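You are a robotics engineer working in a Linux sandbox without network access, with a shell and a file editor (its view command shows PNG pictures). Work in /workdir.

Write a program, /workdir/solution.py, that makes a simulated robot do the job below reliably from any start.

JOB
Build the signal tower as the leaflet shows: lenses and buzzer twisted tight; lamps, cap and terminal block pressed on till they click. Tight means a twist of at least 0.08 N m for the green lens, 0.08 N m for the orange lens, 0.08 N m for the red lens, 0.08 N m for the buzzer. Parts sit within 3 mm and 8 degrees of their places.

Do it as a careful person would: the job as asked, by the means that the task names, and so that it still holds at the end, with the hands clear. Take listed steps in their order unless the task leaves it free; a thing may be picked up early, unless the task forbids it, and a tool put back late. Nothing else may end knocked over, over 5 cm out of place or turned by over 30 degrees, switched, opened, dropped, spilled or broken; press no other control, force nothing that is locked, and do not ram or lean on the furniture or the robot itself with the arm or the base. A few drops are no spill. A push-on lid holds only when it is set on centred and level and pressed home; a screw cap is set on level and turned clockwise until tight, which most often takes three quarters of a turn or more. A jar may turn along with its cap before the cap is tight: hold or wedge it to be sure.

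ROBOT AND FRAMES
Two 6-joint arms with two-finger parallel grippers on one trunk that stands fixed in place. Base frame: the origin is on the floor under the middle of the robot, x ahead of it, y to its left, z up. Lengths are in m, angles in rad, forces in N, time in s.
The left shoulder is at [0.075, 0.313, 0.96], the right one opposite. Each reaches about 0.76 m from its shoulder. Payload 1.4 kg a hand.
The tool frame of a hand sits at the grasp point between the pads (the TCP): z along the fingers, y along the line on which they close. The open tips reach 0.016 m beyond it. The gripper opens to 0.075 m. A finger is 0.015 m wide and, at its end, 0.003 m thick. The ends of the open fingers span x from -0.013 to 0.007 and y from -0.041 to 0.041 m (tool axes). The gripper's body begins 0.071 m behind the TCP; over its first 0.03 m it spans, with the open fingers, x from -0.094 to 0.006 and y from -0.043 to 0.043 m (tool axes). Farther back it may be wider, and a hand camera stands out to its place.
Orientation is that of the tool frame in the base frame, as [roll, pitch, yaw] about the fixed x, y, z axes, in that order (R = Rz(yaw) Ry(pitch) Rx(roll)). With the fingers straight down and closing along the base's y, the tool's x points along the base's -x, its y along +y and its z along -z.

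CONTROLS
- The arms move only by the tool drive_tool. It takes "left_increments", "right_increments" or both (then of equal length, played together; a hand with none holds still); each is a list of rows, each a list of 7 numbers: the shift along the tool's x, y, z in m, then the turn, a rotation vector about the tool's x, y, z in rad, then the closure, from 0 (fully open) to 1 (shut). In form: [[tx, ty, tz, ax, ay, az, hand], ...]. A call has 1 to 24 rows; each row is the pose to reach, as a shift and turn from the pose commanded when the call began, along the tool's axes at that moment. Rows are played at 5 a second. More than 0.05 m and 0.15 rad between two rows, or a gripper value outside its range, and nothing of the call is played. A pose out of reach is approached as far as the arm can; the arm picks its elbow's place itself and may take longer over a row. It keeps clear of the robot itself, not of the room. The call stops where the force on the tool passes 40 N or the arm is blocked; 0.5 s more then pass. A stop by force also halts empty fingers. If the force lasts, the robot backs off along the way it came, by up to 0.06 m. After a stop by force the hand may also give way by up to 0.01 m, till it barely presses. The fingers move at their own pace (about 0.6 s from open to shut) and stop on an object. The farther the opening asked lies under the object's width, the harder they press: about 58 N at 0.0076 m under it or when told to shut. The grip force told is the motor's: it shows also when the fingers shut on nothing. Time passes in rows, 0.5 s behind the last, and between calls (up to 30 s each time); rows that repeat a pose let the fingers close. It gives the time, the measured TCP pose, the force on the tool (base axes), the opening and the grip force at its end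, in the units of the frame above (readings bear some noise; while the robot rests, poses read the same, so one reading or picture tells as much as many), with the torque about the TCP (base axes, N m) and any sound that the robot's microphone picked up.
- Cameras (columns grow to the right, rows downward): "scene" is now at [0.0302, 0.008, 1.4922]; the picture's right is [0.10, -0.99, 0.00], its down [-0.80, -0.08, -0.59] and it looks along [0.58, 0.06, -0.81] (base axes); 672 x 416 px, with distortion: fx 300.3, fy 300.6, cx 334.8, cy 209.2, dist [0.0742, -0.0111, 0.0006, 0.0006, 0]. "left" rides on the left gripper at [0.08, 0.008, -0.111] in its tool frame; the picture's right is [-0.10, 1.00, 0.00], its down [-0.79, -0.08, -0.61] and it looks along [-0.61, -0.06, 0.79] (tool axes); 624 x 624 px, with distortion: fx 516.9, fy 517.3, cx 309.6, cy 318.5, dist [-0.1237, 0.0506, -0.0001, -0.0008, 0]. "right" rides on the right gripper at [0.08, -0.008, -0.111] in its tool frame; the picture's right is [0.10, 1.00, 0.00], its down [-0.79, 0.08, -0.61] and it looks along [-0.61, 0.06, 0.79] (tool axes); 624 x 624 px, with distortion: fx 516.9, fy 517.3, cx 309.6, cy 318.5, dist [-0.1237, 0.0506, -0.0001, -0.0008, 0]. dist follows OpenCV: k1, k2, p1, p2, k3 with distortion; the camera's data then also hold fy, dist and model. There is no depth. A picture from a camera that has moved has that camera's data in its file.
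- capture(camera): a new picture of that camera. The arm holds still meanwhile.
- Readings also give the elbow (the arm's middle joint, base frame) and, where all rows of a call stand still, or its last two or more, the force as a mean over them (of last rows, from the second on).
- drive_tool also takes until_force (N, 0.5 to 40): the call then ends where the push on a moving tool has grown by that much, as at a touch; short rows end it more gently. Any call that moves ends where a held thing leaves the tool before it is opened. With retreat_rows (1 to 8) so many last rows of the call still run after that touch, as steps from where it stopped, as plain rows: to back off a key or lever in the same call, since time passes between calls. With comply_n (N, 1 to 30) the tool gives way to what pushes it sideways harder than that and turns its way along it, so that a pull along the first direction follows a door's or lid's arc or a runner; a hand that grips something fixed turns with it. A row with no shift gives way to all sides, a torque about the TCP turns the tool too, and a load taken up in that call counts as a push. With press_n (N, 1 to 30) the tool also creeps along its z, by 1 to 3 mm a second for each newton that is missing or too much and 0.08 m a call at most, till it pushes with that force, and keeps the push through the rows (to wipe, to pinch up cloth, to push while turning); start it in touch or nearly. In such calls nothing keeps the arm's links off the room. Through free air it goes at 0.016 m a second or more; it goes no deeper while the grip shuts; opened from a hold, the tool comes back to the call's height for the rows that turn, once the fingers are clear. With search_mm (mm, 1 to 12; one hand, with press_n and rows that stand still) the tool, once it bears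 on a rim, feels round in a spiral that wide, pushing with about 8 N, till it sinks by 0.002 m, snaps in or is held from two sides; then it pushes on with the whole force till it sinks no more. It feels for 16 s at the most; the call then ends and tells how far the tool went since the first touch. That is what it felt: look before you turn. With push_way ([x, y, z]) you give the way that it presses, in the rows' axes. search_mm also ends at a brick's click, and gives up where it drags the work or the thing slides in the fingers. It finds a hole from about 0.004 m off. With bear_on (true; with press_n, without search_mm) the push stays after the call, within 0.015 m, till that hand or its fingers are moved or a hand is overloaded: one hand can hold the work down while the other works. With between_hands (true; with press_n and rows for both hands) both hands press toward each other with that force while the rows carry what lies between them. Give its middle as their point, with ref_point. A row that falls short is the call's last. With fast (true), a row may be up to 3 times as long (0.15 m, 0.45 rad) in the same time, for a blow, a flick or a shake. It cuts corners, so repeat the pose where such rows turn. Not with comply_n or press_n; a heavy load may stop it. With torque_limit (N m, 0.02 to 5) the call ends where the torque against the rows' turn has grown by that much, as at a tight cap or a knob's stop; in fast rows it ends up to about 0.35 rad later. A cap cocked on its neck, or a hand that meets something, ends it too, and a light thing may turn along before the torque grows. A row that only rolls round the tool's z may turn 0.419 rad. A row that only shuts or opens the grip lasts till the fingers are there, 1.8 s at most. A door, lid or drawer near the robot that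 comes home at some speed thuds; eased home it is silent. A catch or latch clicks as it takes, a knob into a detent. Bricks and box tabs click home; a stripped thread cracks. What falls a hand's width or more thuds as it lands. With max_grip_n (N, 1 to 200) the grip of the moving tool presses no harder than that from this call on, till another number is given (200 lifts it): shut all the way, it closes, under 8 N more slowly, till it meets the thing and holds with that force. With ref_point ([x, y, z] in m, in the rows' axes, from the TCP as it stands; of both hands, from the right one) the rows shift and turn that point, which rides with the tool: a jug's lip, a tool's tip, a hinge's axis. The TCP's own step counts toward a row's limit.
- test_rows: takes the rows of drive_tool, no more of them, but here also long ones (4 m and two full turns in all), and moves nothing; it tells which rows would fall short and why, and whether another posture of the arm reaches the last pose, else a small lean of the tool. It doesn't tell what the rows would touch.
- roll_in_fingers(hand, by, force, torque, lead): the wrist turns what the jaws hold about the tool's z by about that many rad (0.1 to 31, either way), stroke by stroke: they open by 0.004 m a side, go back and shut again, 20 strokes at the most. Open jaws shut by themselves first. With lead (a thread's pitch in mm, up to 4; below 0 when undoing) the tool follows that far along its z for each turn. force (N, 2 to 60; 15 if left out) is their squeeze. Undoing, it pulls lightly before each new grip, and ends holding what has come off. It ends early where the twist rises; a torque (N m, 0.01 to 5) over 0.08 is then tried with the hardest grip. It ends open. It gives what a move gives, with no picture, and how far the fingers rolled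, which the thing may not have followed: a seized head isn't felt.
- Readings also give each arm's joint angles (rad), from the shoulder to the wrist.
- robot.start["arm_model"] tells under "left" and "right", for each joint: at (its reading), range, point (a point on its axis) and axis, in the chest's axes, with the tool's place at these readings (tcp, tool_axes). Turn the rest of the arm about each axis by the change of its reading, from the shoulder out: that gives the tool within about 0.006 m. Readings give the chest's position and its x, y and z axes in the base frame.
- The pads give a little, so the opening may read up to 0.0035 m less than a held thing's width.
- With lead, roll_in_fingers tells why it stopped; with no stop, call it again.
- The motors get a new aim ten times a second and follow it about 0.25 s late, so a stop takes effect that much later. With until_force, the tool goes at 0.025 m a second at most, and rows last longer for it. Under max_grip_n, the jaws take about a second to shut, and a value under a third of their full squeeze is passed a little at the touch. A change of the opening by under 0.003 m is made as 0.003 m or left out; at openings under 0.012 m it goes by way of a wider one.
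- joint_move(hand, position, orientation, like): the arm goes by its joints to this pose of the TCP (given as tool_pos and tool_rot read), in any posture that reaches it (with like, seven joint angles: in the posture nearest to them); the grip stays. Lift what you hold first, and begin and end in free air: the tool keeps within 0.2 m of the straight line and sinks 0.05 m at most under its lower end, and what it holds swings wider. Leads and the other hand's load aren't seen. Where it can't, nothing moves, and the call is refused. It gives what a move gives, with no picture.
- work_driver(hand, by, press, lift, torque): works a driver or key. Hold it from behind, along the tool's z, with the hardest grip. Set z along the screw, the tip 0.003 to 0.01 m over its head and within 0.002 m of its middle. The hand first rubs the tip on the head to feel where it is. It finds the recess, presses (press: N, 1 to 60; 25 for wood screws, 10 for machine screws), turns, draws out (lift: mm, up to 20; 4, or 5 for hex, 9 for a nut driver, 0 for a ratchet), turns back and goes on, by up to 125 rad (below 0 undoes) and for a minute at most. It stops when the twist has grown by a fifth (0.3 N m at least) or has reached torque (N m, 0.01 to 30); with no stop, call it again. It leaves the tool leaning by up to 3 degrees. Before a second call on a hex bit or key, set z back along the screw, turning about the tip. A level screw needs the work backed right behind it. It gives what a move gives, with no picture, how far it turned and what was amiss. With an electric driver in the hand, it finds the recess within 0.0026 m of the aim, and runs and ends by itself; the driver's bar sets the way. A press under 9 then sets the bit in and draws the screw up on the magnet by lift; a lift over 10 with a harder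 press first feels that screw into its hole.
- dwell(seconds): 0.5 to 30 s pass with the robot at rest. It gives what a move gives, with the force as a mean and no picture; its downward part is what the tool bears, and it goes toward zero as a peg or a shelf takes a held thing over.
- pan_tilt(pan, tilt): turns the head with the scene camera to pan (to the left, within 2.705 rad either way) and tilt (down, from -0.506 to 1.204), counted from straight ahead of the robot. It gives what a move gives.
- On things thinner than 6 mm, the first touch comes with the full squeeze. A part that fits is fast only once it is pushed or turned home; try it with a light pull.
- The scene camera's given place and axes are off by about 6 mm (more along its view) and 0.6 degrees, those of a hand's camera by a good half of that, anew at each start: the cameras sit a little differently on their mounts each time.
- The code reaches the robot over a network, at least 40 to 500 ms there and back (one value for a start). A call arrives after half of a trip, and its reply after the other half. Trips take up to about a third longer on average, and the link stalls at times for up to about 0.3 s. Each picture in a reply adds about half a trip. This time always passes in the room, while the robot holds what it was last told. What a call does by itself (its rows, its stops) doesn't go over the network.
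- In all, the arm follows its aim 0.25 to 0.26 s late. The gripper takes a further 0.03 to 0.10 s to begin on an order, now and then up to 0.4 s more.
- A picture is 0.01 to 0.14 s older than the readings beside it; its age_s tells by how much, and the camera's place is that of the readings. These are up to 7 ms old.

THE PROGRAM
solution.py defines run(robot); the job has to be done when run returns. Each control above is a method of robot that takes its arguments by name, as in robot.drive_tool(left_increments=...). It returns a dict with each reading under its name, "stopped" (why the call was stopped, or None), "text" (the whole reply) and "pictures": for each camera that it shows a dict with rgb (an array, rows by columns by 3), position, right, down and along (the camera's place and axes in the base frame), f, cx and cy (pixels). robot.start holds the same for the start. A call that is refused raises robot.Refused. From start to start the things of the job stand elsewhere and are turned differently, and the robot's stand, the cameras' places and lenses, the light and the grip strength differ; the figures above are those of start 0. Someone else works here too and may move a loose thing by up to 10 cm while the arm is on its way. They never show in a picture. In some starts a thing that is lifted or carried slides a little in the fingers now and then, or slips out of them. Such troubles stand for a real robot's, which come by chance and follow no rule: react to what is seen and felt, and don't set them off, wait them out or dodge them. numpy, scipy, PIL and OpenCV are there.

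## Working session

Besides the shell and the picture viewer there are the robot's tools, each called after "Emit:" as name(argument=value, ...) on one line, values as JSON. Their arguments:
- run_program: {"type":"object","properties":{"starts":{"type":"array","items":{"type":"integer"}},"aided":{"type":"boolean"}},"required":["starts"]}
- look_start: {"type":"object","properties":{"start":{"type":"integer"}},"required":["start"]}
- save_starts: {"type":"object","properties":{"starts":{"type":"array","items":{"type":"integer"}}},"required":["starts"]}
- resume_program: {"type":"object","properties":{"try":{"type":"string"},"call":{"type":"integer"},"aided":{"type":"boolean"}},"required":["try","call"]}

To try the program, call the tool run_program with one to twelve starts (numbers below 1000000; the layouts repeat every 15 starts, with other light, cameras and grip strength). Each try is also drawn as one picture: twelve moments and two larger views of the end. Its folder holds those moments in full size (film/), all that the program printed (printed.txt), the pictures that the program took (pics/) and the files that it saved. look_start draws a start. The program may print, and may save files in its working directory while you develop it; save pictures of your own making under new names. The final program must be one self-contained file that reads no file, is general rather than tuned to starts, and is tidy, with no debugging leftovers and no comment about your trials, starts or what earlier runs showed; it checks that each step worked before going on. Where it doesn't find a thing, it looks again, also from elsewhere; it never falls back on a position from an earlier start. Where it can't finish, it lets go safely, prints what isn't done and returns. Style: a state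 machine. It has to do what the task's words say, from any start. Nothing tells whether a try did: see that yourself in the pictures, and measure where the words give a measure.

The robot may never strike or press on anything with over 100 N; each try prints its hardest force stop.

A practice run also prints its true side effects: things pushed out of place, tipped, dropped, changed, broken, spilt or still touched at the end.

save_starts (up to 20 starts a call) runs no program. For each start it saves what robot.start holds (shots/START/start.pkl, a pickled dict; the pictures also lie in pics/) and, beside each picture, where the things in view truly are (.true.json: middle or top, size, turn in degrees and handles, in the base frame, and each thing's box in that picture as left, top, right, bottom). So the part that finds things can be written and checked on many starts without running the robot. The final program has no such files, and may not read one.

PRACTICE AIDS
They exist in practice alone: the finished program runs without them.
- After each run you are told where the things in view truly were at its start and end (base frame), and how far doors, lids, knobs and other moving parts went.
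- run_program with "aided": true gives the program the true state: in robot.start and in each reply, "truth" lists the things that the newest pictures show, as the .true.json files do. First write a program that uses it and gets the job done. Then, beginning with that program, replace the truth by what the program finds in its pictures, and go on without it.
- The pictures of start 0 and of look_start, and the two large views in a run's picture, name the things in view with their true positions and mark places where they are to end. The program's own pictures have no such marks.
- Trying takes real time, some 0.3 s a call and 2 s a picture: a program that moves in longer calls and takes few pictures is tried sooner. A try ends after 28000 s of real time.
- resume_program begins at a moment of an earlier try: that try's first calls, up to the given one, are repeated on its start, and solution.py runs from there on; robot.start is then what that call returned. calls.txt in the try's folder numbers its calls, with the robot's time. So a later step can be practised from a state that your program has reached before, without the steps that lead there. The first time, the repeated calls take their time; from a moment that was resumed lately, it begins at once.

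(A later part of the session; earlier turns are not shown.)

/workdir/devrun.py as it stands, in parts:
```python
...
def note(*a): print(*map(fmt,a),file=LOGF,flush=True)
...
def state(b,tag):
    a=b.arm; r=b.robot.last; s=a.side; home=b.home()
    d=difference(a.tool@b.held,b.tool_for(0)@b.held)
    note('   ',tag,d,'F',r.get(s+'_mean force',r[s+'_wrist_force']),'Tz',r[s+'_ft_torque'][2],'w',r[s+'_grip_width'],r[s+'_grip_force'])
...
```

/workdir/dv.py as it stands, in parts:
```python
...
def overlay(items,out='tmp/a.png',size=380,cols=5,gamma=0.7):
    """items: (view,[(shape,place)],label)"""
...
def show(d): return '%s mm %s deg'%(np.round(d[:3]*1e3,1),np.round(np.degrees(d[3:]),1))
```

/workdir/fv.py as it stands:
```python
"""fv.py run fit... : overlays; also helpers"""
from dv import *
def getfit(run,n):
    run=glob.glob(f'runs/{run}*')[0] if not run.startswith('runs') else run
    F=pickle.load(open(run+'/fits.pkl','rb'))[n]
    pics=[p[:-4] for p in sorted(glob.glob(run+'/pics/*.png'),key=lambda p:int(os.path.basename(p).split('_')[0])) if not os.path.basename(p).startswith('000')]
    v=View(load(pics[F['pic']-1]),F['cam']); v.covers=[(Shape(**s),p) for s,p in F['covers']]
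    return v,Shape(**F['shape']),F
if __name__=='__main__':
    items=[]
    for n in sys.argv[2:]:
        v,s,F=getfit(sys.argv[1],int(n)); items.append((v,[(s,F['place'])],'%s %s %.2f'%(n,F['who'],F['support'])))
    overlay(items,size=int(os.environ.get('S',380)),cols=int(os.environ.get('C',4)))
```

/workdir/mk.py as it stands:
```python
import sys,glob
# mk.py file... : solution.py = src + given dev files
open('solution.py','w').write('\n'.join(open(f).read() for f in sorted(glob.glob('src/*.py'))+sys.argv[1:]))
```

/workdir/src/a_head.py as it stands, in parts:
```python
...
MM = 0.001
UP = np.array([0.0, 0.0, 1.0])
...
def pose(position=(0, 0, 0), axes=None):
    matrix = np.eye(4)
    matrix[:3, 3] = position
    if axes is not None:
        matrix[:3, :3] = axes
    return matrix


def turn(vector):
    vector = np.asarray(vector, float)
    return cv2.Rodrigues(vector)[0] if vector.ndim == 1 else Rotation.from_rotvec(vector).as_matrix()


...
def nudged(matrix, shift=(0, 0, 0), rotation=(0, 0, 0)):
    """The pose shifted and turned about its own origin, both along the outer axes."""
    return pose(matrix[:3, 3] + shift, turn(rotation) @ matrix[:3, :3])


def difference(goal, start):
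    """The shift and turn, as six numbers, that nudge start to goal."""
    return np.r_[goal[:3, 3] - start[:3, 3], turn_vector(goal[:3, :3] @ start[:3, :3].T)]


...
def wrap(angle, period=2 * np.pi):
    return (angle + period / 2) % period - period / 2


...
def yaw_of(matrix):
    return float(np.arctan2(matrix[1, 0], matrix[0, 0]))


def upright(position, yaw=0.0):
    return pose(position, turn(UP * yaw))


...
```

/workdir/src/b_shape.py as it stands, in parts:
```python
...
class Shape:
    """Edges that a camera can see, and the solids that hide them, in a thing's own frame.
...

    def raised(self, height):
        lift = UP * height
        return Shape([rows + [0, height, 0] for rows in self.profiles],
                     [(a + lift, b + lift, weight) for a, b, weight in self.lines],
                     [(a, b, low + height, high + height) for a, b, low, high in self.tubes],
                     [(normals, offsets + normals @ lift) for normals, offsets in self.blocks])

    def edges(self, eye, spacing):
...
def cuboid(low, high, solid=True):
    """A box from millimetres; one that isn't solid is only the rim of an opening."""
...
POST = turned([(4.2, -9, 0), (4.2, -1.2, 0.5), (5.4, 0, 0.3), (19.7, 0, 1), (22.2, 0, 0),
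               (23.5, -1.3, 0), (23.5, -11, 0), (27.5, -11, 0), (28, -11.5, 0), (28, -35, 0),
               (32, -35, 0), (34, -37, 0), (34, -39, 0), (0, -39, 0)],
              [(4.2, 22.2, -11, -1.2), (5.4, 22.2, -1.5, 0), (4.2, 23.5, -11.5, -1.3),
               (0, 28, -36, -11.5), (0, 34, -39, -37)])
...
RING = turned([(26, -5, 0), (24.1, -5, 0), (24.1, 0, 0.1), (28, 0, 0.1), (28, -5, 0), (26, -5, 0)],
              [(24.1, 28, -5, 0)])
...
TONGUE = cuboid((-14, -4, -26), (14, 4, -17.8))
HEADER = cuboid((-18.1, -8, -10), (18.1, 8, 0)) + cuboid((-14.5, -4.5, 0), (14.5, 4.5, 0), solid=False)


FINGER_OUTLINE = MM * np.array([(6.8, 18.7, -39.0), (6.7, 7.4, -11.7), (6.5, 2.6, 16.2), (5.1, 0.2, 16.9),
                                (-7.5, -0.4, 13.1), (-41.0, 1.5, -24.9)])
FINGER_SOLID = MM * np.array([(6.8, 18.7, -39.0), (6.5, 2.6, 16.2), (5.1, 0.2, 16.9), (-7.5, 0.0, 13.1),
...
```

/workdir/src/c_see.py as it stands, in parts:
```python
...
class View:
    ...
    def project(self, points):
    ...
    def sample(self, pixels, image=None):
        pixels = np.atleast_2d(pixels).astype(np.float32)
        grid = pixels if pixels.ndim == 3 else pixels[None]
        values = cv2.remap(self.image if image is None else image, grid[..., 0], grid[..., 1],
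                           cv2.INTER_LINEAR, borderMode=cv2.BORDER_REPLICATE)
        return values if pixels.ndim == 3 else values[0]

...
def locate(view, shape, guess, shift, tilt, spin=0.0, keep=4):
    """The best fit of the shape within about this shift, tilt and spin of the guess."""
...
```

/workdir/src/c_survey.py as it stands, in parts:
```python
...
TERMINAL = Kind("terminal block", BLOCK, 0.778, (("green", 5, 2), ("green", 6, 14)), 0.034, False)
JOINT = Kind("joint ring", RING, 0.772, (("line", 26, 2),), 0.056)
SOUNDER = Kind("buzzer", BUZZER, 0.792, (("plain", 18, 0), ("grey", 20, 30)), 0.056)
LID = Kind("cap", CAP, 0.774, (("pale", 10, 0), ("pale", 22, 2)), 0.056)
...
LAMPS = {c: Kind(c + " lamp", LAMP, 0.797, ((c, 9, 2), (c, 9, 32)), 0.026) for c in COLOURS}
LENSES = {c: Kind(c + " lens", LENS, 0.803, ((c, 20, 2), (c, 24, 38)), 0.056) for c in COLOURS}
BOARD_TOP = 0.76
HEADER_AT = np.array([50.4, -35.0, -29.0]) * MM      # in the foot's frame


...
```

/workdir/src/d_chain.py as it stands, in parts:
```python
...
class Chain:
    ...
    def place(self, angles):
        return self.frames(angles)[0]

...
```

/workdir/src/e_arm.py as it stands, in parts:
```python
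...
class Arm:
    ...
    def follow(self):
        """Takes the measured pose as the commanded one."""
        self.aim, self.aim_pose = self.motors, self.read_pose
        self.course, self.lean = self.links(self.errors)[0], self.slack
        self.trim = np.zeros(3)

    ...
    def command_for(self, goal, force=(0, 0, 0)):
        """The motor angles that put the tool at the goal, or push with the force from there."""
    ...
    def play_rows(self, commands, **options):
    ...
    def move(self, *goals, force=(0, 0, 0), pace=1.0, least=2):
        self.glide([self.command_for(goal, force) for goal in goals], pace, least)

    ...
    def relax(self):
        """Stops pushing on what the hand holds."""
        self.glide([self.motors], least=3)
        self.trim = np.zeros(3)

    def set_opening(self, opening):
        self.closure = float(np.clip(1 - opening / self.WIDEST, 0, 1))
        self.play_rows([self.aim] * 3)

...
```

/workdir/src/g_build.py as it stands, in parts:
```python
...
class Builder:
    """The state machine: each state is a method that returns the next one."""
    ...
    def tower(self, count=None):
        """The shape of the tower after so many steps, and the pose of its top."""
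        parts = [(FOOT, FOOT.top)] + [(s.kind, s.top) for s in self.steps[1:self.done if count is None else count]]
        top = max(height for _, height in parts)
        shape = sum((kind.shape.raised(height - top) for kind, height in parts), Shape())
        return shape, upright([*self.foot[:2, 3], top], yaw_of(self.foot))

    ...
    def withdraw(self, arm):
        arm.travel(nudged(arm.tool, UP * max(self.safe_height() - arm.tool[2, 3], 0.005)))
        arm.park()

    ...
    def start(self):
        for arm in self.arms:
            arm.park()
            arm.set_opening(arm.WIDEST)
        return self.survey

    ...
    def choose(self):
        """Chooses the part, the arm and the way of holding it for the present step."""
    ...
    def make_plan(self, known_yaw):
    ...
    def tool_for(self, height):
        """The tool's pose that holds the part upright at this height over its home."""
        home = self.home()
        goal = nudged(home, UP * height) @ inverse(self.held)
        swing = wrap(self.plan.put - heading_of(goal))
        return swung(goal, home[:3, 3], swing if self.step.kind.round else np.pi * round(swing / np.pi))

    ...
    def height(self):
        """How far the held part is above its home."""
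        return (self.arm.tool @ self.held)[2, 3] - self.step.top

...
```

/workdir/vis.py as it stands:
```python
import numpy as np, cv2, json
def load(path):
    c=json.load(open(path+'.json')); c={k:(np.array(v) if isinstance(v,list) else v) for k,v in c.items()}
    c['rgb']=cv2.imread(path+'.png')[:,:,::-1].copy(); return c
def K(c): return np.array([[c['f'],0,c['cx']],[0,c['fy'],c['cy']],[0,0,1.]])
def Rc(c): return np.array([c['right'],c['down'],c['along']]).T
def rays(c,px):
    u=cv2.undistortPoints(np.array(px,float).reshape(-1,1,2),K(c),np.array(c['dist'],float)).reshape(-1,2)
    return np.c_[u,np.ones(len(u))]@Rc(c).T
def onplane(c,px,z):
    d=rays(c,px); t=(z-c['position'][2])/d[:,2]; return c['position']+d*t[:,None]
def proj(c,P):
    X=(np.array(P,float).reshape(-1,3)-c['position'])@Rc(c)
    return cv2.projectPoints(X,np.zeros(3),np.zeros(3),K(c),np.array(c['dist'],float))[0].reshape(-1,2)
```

View /workdir/runs/012_start0/film.png

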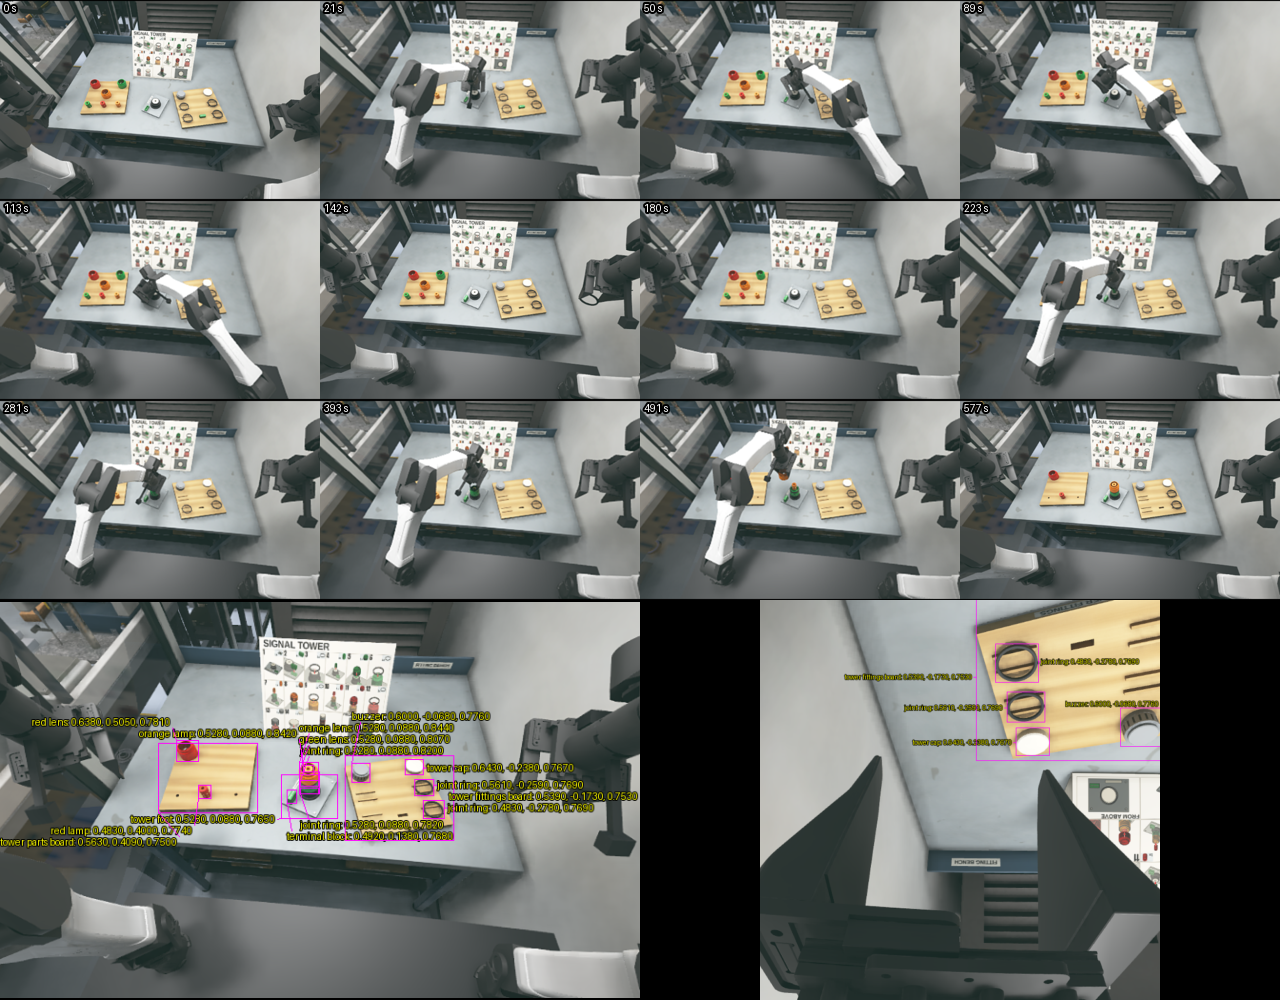

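```bash
cd /workdir && sed -i "s/^SKIP=(/SKIP=('stops so far',/" devrun.py && cat > lg.sh <<'EOF'
#!/bin/bash
# lg.sh run [extra exclude]
grep -v "\['stops so far: [0-9]*'\]" runs/$1*/dev.txt | grep -v "^  settle\|^  plan${2:+\\|$2}" | cut -c1-170
EOF
chmod +x lg.sh; ./lg.sh 012 'see_tower' | sed -n '/seat 3 green/,$p' | grep -v "see_part\|^## [abclt]"
```

```text
## seat 3 green lens call 158
    hover [0.5 0.1 9.0|0.2 0.2 0.0] F [-2.5, 0.5, 1.0] Tz 0.01 w 0.0554 15.4
    down [0.9 -0.5 1.9|0.2 0.4 -0.0] F [-0.8, 0.4, 0.2] Tz 0.01 w 0.0554 15.2
    down [0.8 -0.7 1.8|0.1 0.3 -0.1] F [0.3, -0.3, 1.2] Tz -0.03 w 0.0554 15.3
  fit 52 see_held [0.3 -0.1 -0.2|0.2 0.6 0.0] sup 0.82 sc 0.61 n 541 0.3s
    down seen [1.4 -0.5 1.6|0.4 0.9 -0.1] F [0.3, -0.3, 1.2] Tz -0.03 w 0.0554 15.3
    F4 [0.5 -0.6 0.8|0.1 0.2 -0.1] F [1.0, -0.9, 3.6] Tz -0.04 w 0.0554 14.7
    F8 [0.3 -0.2 -0.4|0.3 0.2 -0.1] F [0.1, -0.2, 9.0] Tz 0.01 w 0.0554 14.6
  fit 54 see_held [0.5 -0.2 0.0|0.5 1.1 0.0] sup 0.81 sc 0.60 n 541 0.4s
    pushed seen [1.4 -0.6 -0.1|0.7 1.3 -0.0] F [0.1, -0.2, 9.0] Tz 0.01 w 0.0554 14.6
    stroke [1.1 -1.1 0.7|-0.1 -0.1 0.5]
    stroke [1.1 -1.0 0.6|-0.0 -0.2 -22.4] F [1.2, -1.5, 3.9] Tz 0.01 w 0.0554 14
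  fit 56 see_held [0.4 -0.3 0.1|0.8 1.0 0.0] sup 0.83 sc 0.61 n 536 0.4s
    twist seen [1.1 -1.1 0.8|0.6 1.0 -22.4] F [1.2, -1.5, 3.9] Tz 0.01 w 0.0554 14
    regrip [0.6 -0.5 0.9|-0.2 -0.0 23.0] F [0.46, 0.01, -0.18] Tz -0.01 w 0.0554 12.3
    stroke [0.1 -0.4 -1.6|-0.1 0.0 0.6]
    stroke [0.1 -0.4 -0.9|-0.1 0.0 -22.3] F [0.5, 0.4, 1.0] Tz 0.03 w 0.0554 11.7
  fit 58 see_held [1.0 -0.9 1.3|0.9 0.9 -0.0] sup 0.80 sc 0.61 n 522 0.4s
    twist seen [1.0 -1.1 0.4|0.7 1.1 -22.3] F [0.5, 0.4, 1.0] Tz 0.03 w 0.0554 11.7
    regrip [0.5 0.3 1.0|-0.1 0.1 22.9] F [-0.48, 0.43, 0.27] Tz -0.04 w 0.0554 7.1
    stroke [0.3 0.2 -0.4|-0.1 -0.3 0.7]
    stroke [0.3 0.3 0.0|-0.1 -0.3 -22.2] F [-2.1, 0.0, -0.1] Tz 0.04 w 0.0554 7
  fit 60 see_held [1.2 -1.2 0.4|0.9 1.1 0.0] sup 0.82 sc 0.60 n 521 0.3s
    twist seen [1.0 -0.9 0.4|0.6 1.0 -22.2] F [-2.1, 0.0, -0.1] Tz 0.04 w 0.0554 7
    regrip [1.2 0.1 1.9|-0.1 -0.1 23.1] F [-0.07, -0.13, 0.91] Tz 0 w 0.0554 10.2
    stroke [0.9 -0.5 0.5|-0.2 0.1 0.7]
    stroke [1.0 -0.3 0.9|-0.2 0.0 -22.2] F [-1.3, -0.4, -1.0] Tz 0.07 w 0.0554 10.3
  fit 62 see_held [0.3 -0.4 -1.2|1.0 0.8 -0.0] sup 0.85 sc 0.61 n 517 0.4s
    twist seen [1.0 -1.0 -0.3|0.6 1.0 -22.3] F [-1.3, -0.4, -1.0] Tz 0.07 w 0.0554 10.3
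    regrip [1.5 -0.4 1.2|-0.3 -0.1 22.8] F [-0.18, 0.55, 0.15] Tz -0.03 w 0.0554 11
    stroke [1.3 -1.6 0.9|-0.5 -0.5 0.9]
    stroke [1.2 -1.3 0.7|-0.4 -0.6 -22.0] F [-1.2, -0.3, -0.5] Tz 0.2 w 0.0558 5.7
  fit 64 see_held [-0.5 0.6 -1.2|1.2 1.3 -0.0] sup 0.83 sc 0.58 n 557 0.2s
    twist seen [0.8 -0.7 -0.5|0.5 0.9 -22.0] F [-1.2, -0.3, -0.5] Tz 0.2 w 0.0558 5.7
    regrip [0.5 -0.1 0.2|-0.3 -0.1 22.8] F [0.22, 0.0, 0.4] Tz -0.04 w 0.0554 5.8
    stroke [0.0 -0.1 0.2|-0.2 0.2 1.7]
    stroke [0.2 0.1 -0.4|-0.2 0.1 -21.2] F [-1.0, 0.1, -0.3] Tz 0.29 w 0.0554 9.5
  fit 66 see_held [0.5 -0.6 -0.3|1.0 0.8 -0.0] sup 0.82 sc 0.60 n 520 0.4s
    twist seen [0.8 -0.7 -0.6|0.6 1.1 -21.3] F [-1.0, 0.1, -0.3] Tz 0.29 w 0.0554 9.5
  fit 68 seat [1.0 -0.9 -0.4|0.5 0.8 0.0] sup 0.83 sc 0.65 n 535 0.3s
  fit 71 see_held [0.2 -0.7 3.4|0.3 -0.0 0.0] sup 0.63 sc 0.50 n 419 0.2s
  fit 73 see_held [0.1 -0.1 -0.3|0.2 0.6 0.0] sup 0.62 sc 0.50 n 424 0.2s
lined [0.0 0.3 -2.6|-0.4 -0.4 0.0]
## seat 4 joint ring call 221
    hover [-0.0 -0.3 13.6|0.4 0.4 -0.0] F [0.0, -0.4, 0.6] Tz 0.05 w 0.0547 16.4
    down [0.1 -0.2 7.6|-0.1 0.0 -0.1] F [0.7, -0.6, 0.7] Tz 0.03 w 0.0547 16.4
    down [0.6 0.0 6.9|-0.0 -0.1 0.0] F [0.5, -0.9, 4.7] Tz 0.02 w 0.0547 16.5
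  fit 75 see_held [0.4 -0.2 -0.4|0.8 1.1 0.0] sup 0.65 sc 0.45 n 400 0.2s
    down seen [0.7 -0.4 6.6|0.8 1.0 0.0] F [0.5, -0.9, 4.7] Tz 0.02 w 0.0547 16.5
  fit 77 seat [-10.7 2.3 10.2|-0.4 0.8 0.0] sup 0.40 sc 0.30 n 406 0.2s
  fit 80 see_held [-0.1 -0.6 1.7|1.4 1.6 -0.0] sup 0.76 sc 0.57 n 268 0.3s
  fit 82 see_held [-0.2 0.1 0.1|-0.3 -0.3 0.0] sup 0.73 sc 0.53 n 272 0.2s
lined [0.1 -0.6 -3.7|0.2 -0.2 0.0]
## seat 5 orange lamp call 246
    hover [-0.1 0.6 12.7|-0.2 0.2 -0.0] F [1.1, -1.0, -0.5] Tz 0 w 0.0248 28.1
    down [0.5 0.4 9.8|-0.3 0.0 0.0] F [-0.5, -1.0, 1.2] Tz -0.01 w 0.0248 28.2
    down [0.6 0.1 8.0|-0.1 -0.2 -0.1] F [2.4, -0.6, 2.3] Tz -0.01 w 0.0248 27.8
  fit 84 see_held [-0.3 0.1 0.1|0.0 -0.2 0.0] sup 0.73 sc 0.53 n 266 0.3s
    down seen [0.3 0.1 8.1|-0.1 -0.4 -0.1] F [2.4, -0.6, 2.3] Tz -0.01 w 0.0248 27.8
    F4 [-0.3 0.3 7.4|-0.1 -0.1 -0.1] F [1.4, -1.1, 2.7] Tz 0.02 w 0.0248 27.7
    F8 [-1.3 1.0 5.1|0.0 0.5 0.0] F [-7.8, 2.8, 5.2] Tz 0.08 w 0.0248 27.8
    F12 [-0.7 1.2 2.6|0.2 0.7 0.1] F [-2.4, 1.0, 10.8] Tz -0.03 w 0.0248 28.1
  !! 253 drive_tool ['heard: snap', 'stops so far: 1']
    F16 [-1.5 1.3 -2.8|0.2 0.8 0.0] F [1.0, -0.5, 14.2] Tz 0.04 w 0.0248 28.3
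  fit 86 see_held [-0.5 0.3 0.5|0.1 0.3 0.0] sup 0.71 sc 0.50 n 269 0.3s
    pressed seen [-0.3 0.3 -2.1|0.3 1.2 -0.0] F [1.0, -0.5, 14.2] Tz 0.04 w 0.0248 28.3
    unloaded [1.1 0.2 1.3|-0.1 -0.1 0.2] F [-2.3, 0.6, 0.4] Tz 0 w 0.0248 28.3
  fit 88 see_held [0.0 0.0 0.0|0.1 0.0 -0.0] sup 0.73 sc 0.54 n 267 0.3s
    unloaded seen [-1.2 0.7 1.2|-0.1 -0.1 0.1] F [-2.3, 0.6, 0.4] Tz 0 w 0.0248 28.3
  fit 90 seat [-0.2 -0.1 0.9|0.5 1.4 0.0] sup 0.91 sc 0.65 n 332 0.5s
  fit 93 see_held [0.7 -1.3 3.4|0.5 0.1 -0.0] sup 0.86 sc 0.62 n 569 0.5s
  fit 95 see_held [-0.1 0.0 0.0|0.0 0.0 0.0] sup 0.84 sc 0.63 n 571 0.3s
lined [-0.2 -0.0 -3.8|-0.1 -0.1 -0.2]
## seat 6 orange lens call 280
    hover [0.2 0.0 9.8|0.1 0.1 0.2] F [-1.6, 2.3, -0.6] Tz -0.02 w 0.0551 16.3
    down [1.0 -0.5 6.0|0.0 0.0 0.1] F [-0.3, 0.0, 0.4] Tz 0.02 w 0.0551 16.6
    down [0.1 0.1 3.7|0.2 0.2 0.2] F [0.0, -0.1, 0.5] Tz -0.02 w 0.0551 16.4
  fit 97 see_held [0.1 -0.1 -0.0|0.3 0.4 0.0] sup 0.88 sc 0.65 n 574 0.3s
    down seen [0.1 -0.3 3.6|0.5 0.7 0.2] F [0.0, -0.1, 0.5] Tz -0.02 w 0.0551 16.4
    F4 [-0.4 -0.2 2.1|0.2 0.2 0.1] F [-1.3, 0.2, 2.9] Tz -0.01 w 0.0551 16.7
    F8 [-0.9 -0.4 1.0|0.2 0.5 -0.1] F [1.1, -0.9, 8.2] Tz 0.03 w 0.0551 16.3
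  fit 99 see_held [0.0 0.0 -0.1|0.0 0.1 0.0] sup 0.86 sc 0.63 n 561 0.4s
    pushed seen [0.3 -0.1 1.0|0.2 0.6 -0.1] F [1.1, -0.9, 8.2] Tz 0.03 w 0.0551 16.3
    stroke [0.5 -0.5 1.0|-0.1 0.0 0.5]
    stroke [0.5 -0.4 2.0|-0.1 0.0 -22.4] F [-0.5, 0.4, 2.9] Tz 0.06 w 0.0551 16.3
  fit 101 see_held [0.1 -0.1 0.0|0.3 0.3 -0.0] sup 0.88 sc 0.65 n 560 0.3s
    twist seen [0.1 -0.2 2.0|0.2 0.3 -22.5] F [-0.5, 0.4, 2.9] Tz 0.06 w 0.0551 16.3
    regrip [0.1 0.3 3.4|0.0 -0.2 22.8] F [-0.56, 0.41, 0.58] Tz -0.02 w 0.0554 7.3
    stroke [-0.1 0.4 -0.2|0.5 0.2 0.4]
    stroke [0.0 0.2 1.8|0.4 0.3 -22.5] F [-0.9, -0.3, 1.9] Tz 0.02 w 0.0554 7.4
  fit 103 see_held [0.4 -0.2 -0.4|-0.3 0.2 0.0] sup 0.90 sc 0.66 n 569 0.3s
    twist seen [0.2 -0.2 1.4|0.1 0.4 -22.5] F [-0.9, -0.3, 1.9] Tz 0.02 w 0.0554 7.4
    regrip [-0.1 0.3 -0.3|-0.1 0.3 22.9] F [0.43, -0.21, 0.07] Tz -0.02 w 0.0551 10.9
    stroke [-0.2 0.7 -2.2|0.4 0.0 0.6]
    stroke [-0.1 0.6 -0.9|0.4 0.1 -22.4] F [0.3, 0.0, 0.1] Tz 0.05 w 0.0551 10.5
  fit 105 see_held [0.7 -0.7 2.7|-0.1 0.1 0.0] sup 0.88 sc 0.65 n 574 0.3s
    twist seen [0.2 -0.3 1.8|0.3 0.2 -22.3] F [0.3, 0.0, 0.1] Tz 0.05 w 0.0551 10.5
    regrip [0.2 0.1 1.6|-0.0 0.2 23.0] F [-1.5, 1.01, -0.1] Tz 0.03 w 0.0554 6.9
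    stroke [-0.2 -0.1 -1.1|0.2 0.1 0.4]
    stroke [-0.2 -0.1 0.7|0.2 0.1 -22.5] F [-4.2, 2.2, -0.2] Tz 0.09 w 0.0554 7.2
  fit 107 see_held [0.3 -0.2 0.1|0.0 0.1 0.0] sup 0.87 sc 0.64 n 577 0.4s
    twist seen [0.2 -0.3 0.7|0.2 0.2 -22.5] F [-4.2, 2.2, -0.2] Tz 0.09 w 0.0554 7.2
    regrip [-0.1 0.2 0.5|-0.1 -0.1 22.9] F [-0.1, 0.16, -0.21] Tz -0.03 w 0.0551 11.2
    stroke [-0.8 0.5 -0.2|0.1 0.2 1.9]
    stroke [-0.7 0.5 0.6|0.1 0.2 -21.0] F [-0.7, -0.2, -0.3] Tz 0.28 w 0.0551 6.4
  fit 109 see_held [0.6 -0.7 -0.0|0.1 0.0 -0.0] sup 0.86 sc 0.63 n 550 0.3s
    twist seen [0.2 -0.2 0.5|0.2 0.2 -21.0] F [-0.7, -0.2, -0.3] Tz 0.28 w 0.0551 6.4
  fit 111 seat [0.4 -0.3 0.7|0.2 0.1 -0.0] sup 0.90 sc 0.71 n 540 0.3s
left off [0.5, 0.2, -0.7, 1.6, 1.6, 1.1] gain [-1.6, 0.0, -0.6, -2.1, -1.4, 1.0] play 0.00171
right off [0.4, -0.2, -0.1, 0.0, 1.4, 1.9] gain [0.5, 0.9, -0.1, -0.1, -0.4, 0.6] play 0.00212
```

```bash
cd /workdir && grep -A12 "^## take" runs/012_start0/dev.txt | grep "take\|settle\|see_held" | cut -c1-110 | head -40; python3 fv.py 012 22 30 75 77 19 43 68 111
```

```text
## take 0 terminal block call 35
  settle 3 [-0.4 -0.8 -0.8|0.1 -0.2 -0.1] trim [-1.3 -1.7 -2.5]
  fit 13 see_held [0.7 0.1 0.8|-0.4 -0.2 -1.1] sup 0.94 sc 0.60 n 156 0.2s
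  settle 2 [0.1 0.3 1.5|-0.1 0.0 -0.2] trim [0.1 1.3 1.9]
  settle 4 [-0.1 0.0 -0.2|-0.1 -0.0 -0.1] trim [0.1 0.6 0.1]
  fit 15 see_held [-0.1 -0.1 0.0|-0.3 -0.1 -0.2] sup 0.94 sc 0.56 n 156 0.2s
## take 1 joint ring call 69
  settle 2 [0.4 0.1 0.1|0.2 -0.2 0.1] trim [-0.7 0.5 -3.2]
## take 2 green lamp call 103
  settle 5 [-1.8 -0.2 -2.0|0.4 0.1 0.2] trim [0.5 -4.4 0.6]
## take 3 green lens call 140
  settle 3 [0.2 0.4 -0.7|-0.0 -0.1 0.2] trim [-0.2 0.1 -4.1]
## take 4 joint ring call 206
  settle 3 [-0.3 -0.4 -0.0|-0.0 -0.3 -0.1] trim [-0.9 0.0 -4.3]
## take 5 orange lamp call 231
  settle 2 [-0.0 -0.3 0.6|0.3 0.1 -0.1] trim [-1.3 0.2 -2.2]
  fit 80 see_held [-0.1 -0.6 1.7|1.4 1.6 -0.0] sup 0.76 sc 0.57 n 268 0.3s
## take 6 orange lens call 264
  settle 2 [0.6 -0.6 0.5|0.1 -0.2 -0.2] trim [-0.9 0.4 -2.6]
  fit 93 see_held [0.7 -1.3 3.4|0.5 0.1 -0.0] sup 0.86 sc 0.62 n 569 0.5s
```

View /workdir/tmp/a.png

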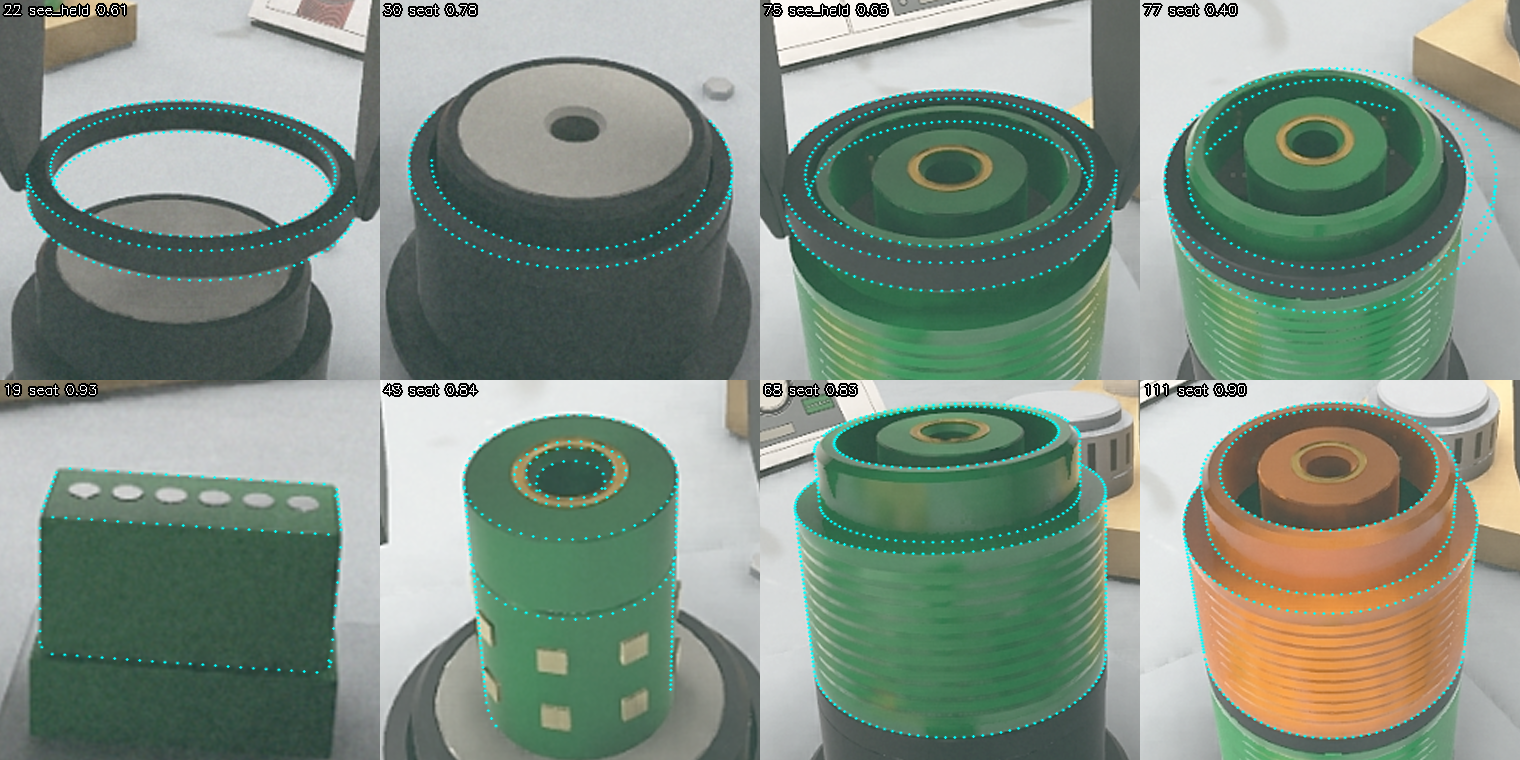

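```bash
cd /workdir && cat > exp2.py <<'EOF'
def seat(self):
    step,arm=self.step,self.arm
    arm.move(self.tool_for(step.meets-0.004),pace=0.3,least=5)
    for F in(4,8,12,15):
        try: arm.move(self.tool_for(self.height()),force=-UP*F,least=4)
        except Setback as e: pass
        state(self,'F%d'%F)
    arm.relax(); g=self.tool_for(0.0)
    def lag(): return difference(arm.aim_pose,arm.read_pose),(arm.aim-arm.motors).round(3).tolist()
    def attempt(tag,forces,**k):
        try: arm.play_rows([arm.command_for(nudged(g,-UP*0.00027*F),-UP*F) for F in forces],**k)
        except Setback as e: pass
        except self.robot.Refused as e: note('refused',e)
        state(self,tag); note('      lag',*lag())
    def back(): arm.follow() if 0 else None; arm.move(g,least=6); state(self,'back')
    attempt('slow ramp 1N/row',np.arange(1,25.)); back()
    attempt('ramp 3N/row',np.arange(3,28.,3)); back()
    attempt('ramp 2N/row to 14, hold',[2,4,6,8,10,12]+[14]*12); back()
    way=(arm.aim_pose[:3,:3].T@-UP).tolist()
    attempt('press_n 22',[2,4,6,8,10,12,14,16,18,20,22,22,22],press_n=22,push_way=way)
    note(self.robot.last['text'][-300:])
    arm.follow(); arm.set_opening(0.06); self.withdraw(arm)
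Builder.seat=seat
EOF
python3 mk.py devrun.py exp2.py
```

```text
(no output)
```

Emit:
run_program(starts=[0])

```text
start 0: the program ran to its end; ended at 137 s after 68 calls; force stops 0; side effects: none; picture: runs/013_start0/film.png
truly, at the start (base frame, m): tower foot middle [0.528, 0.088, 0.765], turned 159.0 degrees; joint ring middle [0.44, -0.107, 0.769], turned -76.0 degrees; joint ring middle [0.483, -0.278, 0.769], turned -76.0 degrees; joint ring middle [0.517, -0.088, 0.769], turned -76.0 degrees; joint ring middle [0.561, -0.258, 0.769], turned -76.0 degrees; green lamp middle [0.474, 0.488, 0.774], turned -84.0 degrees; green lens middle [0.657, 0.33, 0.781], turned -84.0 degrees; orange lamp middle [0.492, 0.313, 0.774], turned -84.0 degrees; orange lens middle [0.563, 0.409, 0.781], turned -84.0 degrees; red lamp middle [0.483, 0.4, 0.774], turned -84.0 degrees; red lens middle [0.638, 0.505, 0.781], turned -84.0 degrees; buzzer middle [0.6, -0.067, 0.776], turned -76.0 degrees; tower cap middle [0.643, -0.238, 0.767], turned -76.0 degrees; terminal block middle [0.461, -0.192, 0.765], turned -76.0 degrees; tower fittings board middle [0.539, -0.173, 0.753], turned -76.0 degrees; tower parts board middle [0.563, 0.409, 0.75], turned -84.0 degrees
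truly, at the end (base frame, m): tower foot middle [0.528, 0.088, 0.765], turned 159.0 degrees; joint ring middle [0.44, -0.107, 0.769], turned -76.0 degrees; joint ring middle [0.483, -0.278, 0.769], turned -76.0 degrees; joint ring middle [0.517, -0.088, 0.769], turned -76.0 degrees; joint ring middle [0.561, -0.258, 0.769], turned -76.0 degrees; green lamp middle [0.474, 0.488, 0.774], turned -84.0 degrees; green lens middle [0.657, 0.33, 0.781], turned -84.0 degrees; orange lamp middle [0.492, 0.313, 0.774], turned -84.0 degrees; orange lens middle [0.563, 0.409, 0.781], turned -84.0 degrees; red lamp middle [0.483, 0.4, 0.774], turned -84.0 degrees; red lens middle [0.638, 0.505, 0.781], turned -84.0 degrees; buzzer middle [0.6, -0.067, 0.776], turned -76.0 degrees; tower cap middle [0.643, -0.238, 0.767], turned -76.0 degrees; terminal block middle [0.492, 0.138, 0.768], turned -20.0 degrees; tower fittings board middle [0.539, -0.173, 0.753], turned -76.0 degrees; tower parts board middle [0.563, 0.409, 0.75], turned -84.0 degrees
```

```bash
cd /workdir && sed -n '/## seat/,$p' runs/013_start0/dev.txt | cut -c1-260; tail -16 runs/013_start0/calls.txt
```

```text
## seat 0 terminal block call 52
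    F4 [-0.6 -0.2 1.3|-0.4 0.4 0.0] F [3.6, 2.7, 2.0] Tz -0.01 w 0.0331 29.1
    F8 [-1.1 -0.9 -0.6|-0.3 0.2 -0.1] F [1.7, 1.1, 8.8] Tz -0.02 w 0.0331 28.3
    F12 [-1.6 -1.5 -2.2|-0.5 0.4 -0.0] F [0.8, 1.3, 12.3] Tz -0.05 w 0.0331 28.5
  !! 57 drive_tool ['heard: snap']
    F15 [-2.3 -2.7 -4.6|-0.6 0.5 -0.2] F [-1.8, -2.4, 15.2] Tz 0 w 0.0331 28.6
  !! 59 drive_tool ['stopped in row 24 (right hand): the arm was blocked; the commanded pose is now the measured one']
    slow ramp 1N/row [-1.1 1.1 0.0|0.7 0.2 -0.1] F [-9.3, -6.6, -0.9] Tz -0.02 w 0.0331 28.7
      lag [0.0 0.0 0.0|0.0 0.0 0.0] [0.0, 0.0, 0.0, 0.0, 0.0, 0.0]
    back [-0.1 0.4 0.0|-0.1 0.4 -0.0] F [-0.7, -0.7, 1.6] Tz -0.03 w 0.0331 28.3
  !! 61 drive_tool ['stopped in row 9 (right hand): the arm was blocked; the commanded pose is now the measured one']
    ramp 3N/row [-0.4 0.7 -0.6|1.0 -0.2 0.0] F [-9.8, -6.9, 0.3] Tz -0.07 w 0.0331 29.4
      lag [0.0 0.0 0.0|0.0 0.0 0.0] [0.0, 0.0, 0.0, 0.0, 0.0, 0.0]
    back [-0.3 0.2 -0.3|-0.4 0.3 0.1] F [5.3, 4.1, 0.8] Tz 0.07 w 0.0331 28.6
  !! 63 drive_tool ['stopped in row 18 (right hand): the arm was blocked; the commanded pose is now the measured one']
    ramp 2N/row to 14, hold [-1.2 1.4 0.1|0.5 0.1 0.2] F [0.48, 0.06, 16.23] Tz -0.04 w 0.0331 28.3
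      lag [0.0 0.0 0.0|0.0 0.0 0.0] [0.0, 0.0, 0.0, 0.0, 0.0, 0.0]
    back [-0.6 0.6 -0.5|0.1 0.1 0.0] F [-7.1, -5.2, 0.7] Tz -0.05 w 0.0331 28.7
  !! 65 drive_tool ['stopped in row 12 (right hand): the arm was blocked; the commanded pose is now the measured one']
    press_n 22 [-1.1 1.0 -1.1|1.0 0.7 0.1] F [-11.8, -10.0, 0.4] Tz -0.07 w 0.0331 28.9
      lag [0.0 0.0 0.0|0.0 0.0 0.0] [0.0, 0.0, 0.0, 0.0, 0.0, 0.0]
nts allow a turn about the tool's z of: [2.443, -1.571]
chest position: [-0.0001, -0.0, 0.9601]
chest axes: [[1.0, 0.0, 0.0], [0.0, 1.0, 0.0], [0.0, 0.0, 1.0]]
head pan, tilt: [0.101, 1.0]
stops so far: 4
stopped in row 12 (right hand): the arm was blocked; the commanded pose is now the measured one
left off [0.1, 0.3, -0.7, 1.2, 1.4, 0.5] gain [0.1, 0.3, 0.1, -0.4, -0.4, 0.5] play 0.002
right off [0.3, -0.3, -0.1, 0.3, 1.4, 2.0] gain [0.4, 1.1, -0.1, -0.4, -0.7, 0.5] play 0.00203
53 101.3 s drive_tool
54 102.9 s drive_tool
55 104.5 s drive_tool
56 106.1 s drive_tool
57 107.7 s drive_tool
58 109.3 s drive_tool
59 115.3 s drive_tool
60 117.3 s drive_tool
61 120.0 s drive_tool
62 122.0 s drive_tool
63 126.8 s drive_tool
64 128.8 s drive_tool
65 131.8 s drive_tool
66 133.2 s drive_tool
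67 135.2 s drive_tool
68 137.1 s joint_move
```

```bash
cd /workdir && cat > t15.py <<'EOF'
from dv import *
class R: pass
K={'terminal block':TERMINAL,'joint ring':JOINT,'buzzer':SOUNDER,'tower cap':LID,**{k.name:k for k in[*LAMPS.values(),*LENSES.values()]}}
def truth(st):
    T={}
    for f in glob.glob(f'shots/{st}/pics/*.true.json'):
        t=json.load(open(f)); t=t if isinstance(t,list) else t.get('things',t)
        for x in t: T[(x['name'],*x['centre'][:2])]=x
    return list(T.values())
def builder(st):
    r=R(); r.start=pickle.load(open(f'shots/{st}/start.pkl','rb')); b=Builder(r)
    for x in truth(st):
        p=upright([*x['centre'][:2],x['foot_top_z'][1]],np.radians(x['yaw']))
        if x['name']=='tower foot': b.foot=p
        elif x['name'] in K: b.waiting.setdefault(K[x['name']],[]).append(p)
    return b
if __name__=='__main__':
  for st in range(15):
    b=builder(st); out=[]
    for i,s in enumerate(b.steps):
        b.done=i
        if not b.waiting.get(s.kind): out.append('  ?  '); continue
        try:
            b.choose()
            if not s.kind.round: b.plan=b.make_plan(True)
            out.append('%s%.2f'%(b.arm.side[0].upper(),b.plan.pitch))
        except Setback as e: out.append(' XXX ')
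        b.waiting[s.kind]=[p for p in b.waiting[s.kind] if p is not b.part]
    print('%2d'%st,*out)
EOF
time python3 t15.py
```

```text
 0 R0.60 R0.55 L0.35 L0.55 L0.35 L0.35 L0.35 R0.60 L0.35 L0.60 R0.65 R0.70 R0.70
 1 R0.35 R0.55 L0.35 L0.35 R0.60 L0.35 L0.35 R0.60 L0.35 L0.35 R0.65 R0.70 R0.70
 2 R0.35 R0.40 L0.35 L0.35 R0.40 L0.35 L0.35 R0.45 L0.35 L0.35 R0.50 R0.50 R0.55
 3 R0.60 R0.45 L0.45 L0.50 R0.50 L0.45   ?   R0.55 L0.50 L0.55 R0.60 R0.60   ?  
 4 L0.50 R0.40 L0.35 L0.35 R0.45 L0.35 L0.35 R0.50 L0.35 L0.35 R0.55 R0.55 R0.60
 5 L0.35 L0.35 L0.35 L0.35 L0.35 L0.35 L0.35 L0.35 L0.35 L0.45 L0.35 L0.35 L0.60
 6 R0.50 R0.40 L0.35 L0.35 R0.40 L0.35 L0.40 R0.45 L0.40 L0.45 R0.50 R0.50 R0.55
 7 R0.35 R0.40 L0.35 L0.45 R0.40 L0.35 L0.40 R0.45 L0.40 L0.45 R0.50 R0.55 R0.55
 8 R0.35 R0.35 L0.35 L0.35 R0.35 L0.35 L0.35 R0.35 L0.35 L0.35 R0.35 R0.40 R0.40
 9 R0.35 R0.35 L0.40 L0.45 R0.35 R0.35 L0.50 R0.35 L0.50 L0.55 R0.40 R0.40 R0.45
10 R0.35 L0.35 L0.35 L0.35 L0.35 L0.35 L0.35 L0.45 L0.35 L0.35 L0.35 L0.35 R0.70
11 R0.60 L0.45 L0.40 L0.45 L0.40 L0.40 L0.45 R0.70 L0.45 L0.50 R0.75 R0.75 R0.80
12 R0.35 R0.45 L0.35 L0.40 R0.45 L0.35 L0.35 R0.50 L0.35 L0.55 R0.55 R0.55 R0.60
13 R0.75 R0.55 L0.45 L0.50 R0.60 L0.50 L0.50 R0.60 L0.55 L0.55 R0.65 R0.70 R0.70
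14 L0.35 L0.35 L0.35 L0.35 L0.35 L0.35 L0.35 L0.55 L0.35 L0.35 L0.40 L0.35 R0.80
real	3m5.031s
user	3m4.718s
sys	0m0.236s
```

```bash
cd /workdir && cat > t16.py <<'EOF'
from fv import *
ims=[]
for run,n in (('012',20),('012',21),('012',69),('012',70)):
    v,s,F=getfit(run,n); c=F['place'][:3,3]
    g=np.arange(-60,60,0.25)*MM; X,Y=np.meshgrid(-g,-g,indexing='ij')
    Rb=turn(UP*np.radians(14)); P=np.dstack([X,Y,X*0-0.005])@Rb.T+c
    im=v.sample(v.project(P),v.rgb.astype('f4'))[:,:,::-1].clip(0,255).astype('u1').copy()
    for k in range(-50,60,10):
        q=int(240-k*4); cv2.line(im,(q,0),(q,8),(255,0,0)); cv2.line(im,(0,q),(8,q),(255,0,0)); cv2.putText(im,str(k),(q-8,20),0,0.3,(255,0,0)); cv2.putText(im,str(k),(10,q+3),0,0.3,(255,0,0))
    ims.append(im); print(F['who'])
cv2.imwrite('tmp/a.png',np.hstack(ims[:3]))
EOF
python3 t16.py
```

```text
see_part
see_part
see_part
see_part
```

View /workdir/tmp/a.png

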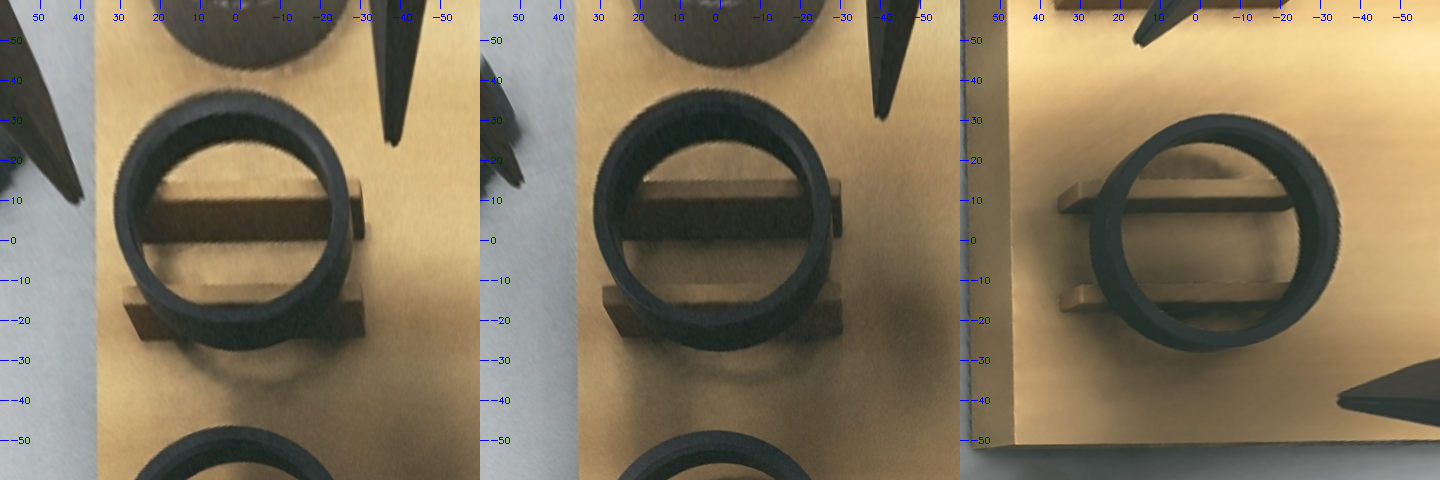

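```bash
cd /workdir && cp -r src tmp/src_v1 && python3 - <<'EOF'
p='src/b_shape.py'; s=open(p).read()
s=s.replace('''    def raised(self, height):
        lift = UP * height
        return Shape([rows + [0, height, 0] for rows in self.profiles],
                     [(a + lift, b + lift, weight) for a, b, weight in self.lines],
                     [(a, b, low + height, high + height) for a, b, low, high in self.tubes],
                     [(normals, offsets + normals @ lift) for normals, offsets in self.blocks])
''','''    def shifted(self, shift):
        """The shape moved in its own frame; round shapes move only along their axis."""
        return Shape([rows + [0, shift[2], 0] for rows in self.profiles],
                     [(a + shift, b + shift, weight) for a, b, weight in self.lines],
                     [(a, b, low + shift[2], high + shift[2]) for a, b, low, high in self.tubes],
                     [(normals, offsets + normals @ shift) for normals, offsets in self.blocks])
''')
s=s.replace('''solid=False)

''','''solid=False)
HEADER_AT = np.array([50.4, -35.0, -29.0]) * MM      # from the top of the post
PLATE = cuboid((-75, -60, -51), (75, 60, -39))
RAILS = cuboid((-30, 10.5, -12), (30, 15.5, -5)) + cuboid((-30, -15.5, -12), (30, -10.5, -5))
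''')
open(p,'w').write(s)
p='src/c_survey.py'; s=open(p).read()
s=s.replace('''HEADER_AT = np.array([50.4, -35.0, -29.0]) * MM      # in the foot's frame
''','')
open(p,'w').write(s)
p='src/g_build.py'; s=open(p).read()
s=s.replace("kind.shape.raised(height - top)","kind.shape.shifted(UP * (height - top))")
open(p,'w').write(s)
EOF
cat > t17.py <<'EOF'
from fv import *
items=[]
for run,ns in (('012',(14,16,18)),('013',(14,16)),('009',(14,18))):
  for n in ns:
    v,s,F=getfit(run,n); v.covers=v.covers[:-1]
    g=F['place']@pose(-HEADER_AT); g=upright(g[:3,3],yaw_of(g))
    W=POST+PLATE+HEADER.shifted(HEADER_AT)
    t=time.time(); f=locate(v,W,g,0.004,0.03,0.05); t=time.time()-t
    p=locate(v,POST,g,0.004,0.03)
    print(run,n,F['who'],'%.2f'%f.support,f.count,show(difference(f.place@pose(HEADER_AT),F['place'])),'post',show(difference(p.place,f.place)),'%.1f'%t)
    items.append((v,[(W,f.place)],str(n)))
for n in (20,21,69,70):
    v,s,F=getfit('012',n); v.covers.append((RING,F['place'])); f=locate(v,RAILS,F['place'],0.003,0.02,np.pi/2); print(np.degrees(wrap(yaw_of(f.place),np.pi)),f.support,f.score)
    if n in(20,69): items.append((v,[(RAILS,f.place)],str(n)))
overlay(items[:2]+items[-2:],size=400,cols=4)
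EOF
python3 t17.py
```

```text
012 14 see_seat 0.78 858 [ 1.9 -0.5 -0.2] mm [ 0.8 -0.4  0. ] deg post [-0.1 -0.2  0.1] mm [ 0.1  0.2 -0. ] deg 5.2
012 16 see_seat 0.61 680 [-0.6 -2.  -0.3] mm [ 0.5 -0.3  2.9] deg post [ 0.  0. -0.] mm [ 0.   0.  -2.9] deg 13.4
012 18 see_seat 0.69 647 [ 1.9 -0.1 -1.1] mm [-0.4 -0.1  0.6] deg post [ 0.1 -0.1 -0.1] mm [ 0.7  0.3 -0.6] deg 20.7
013 14 see_seat 0.66 830 [ 0.2 -1.4  0.6] mm [1.2 0.1 1.8] deg post [-0.2  0.1 -0. ] mm [-0.3 -0.4 -1.8] deg 6.2
013 16 see_seat 0.59 686 [-0.4 -1.8  0. ] mm [0.8 0.1 2.8] deg post [-0.1  0.   0. ] mm [-0.2 -0.2 -2.8] deg 17.7
009 14 see_seat 0.63 833 [-0.3 -1.8  0.6] mm [1.3 0.3 2.5] deg post [-0.2  0.1 -0. ] mm [-0.3 -0.4 -2.5] deg 9.0
009 18 see_seat 0.68 794 [-0.1 -1.3  0.6] mm [1.5 0.5 2.6] deg post [-0.4 -0.2  0.1] mm [-0.6 -0.6 -2.6] deg 19.4
-75.26595686588466 0.8684745762711864 0.5930901417325248
-75.65308835600833 0.8013807753584706 0.5016036879544618
-75.09454110372278 0.7186459489456162 0.456252884570725
-75.30386178481803 0.7303317535545024 0.4115619442893811
```

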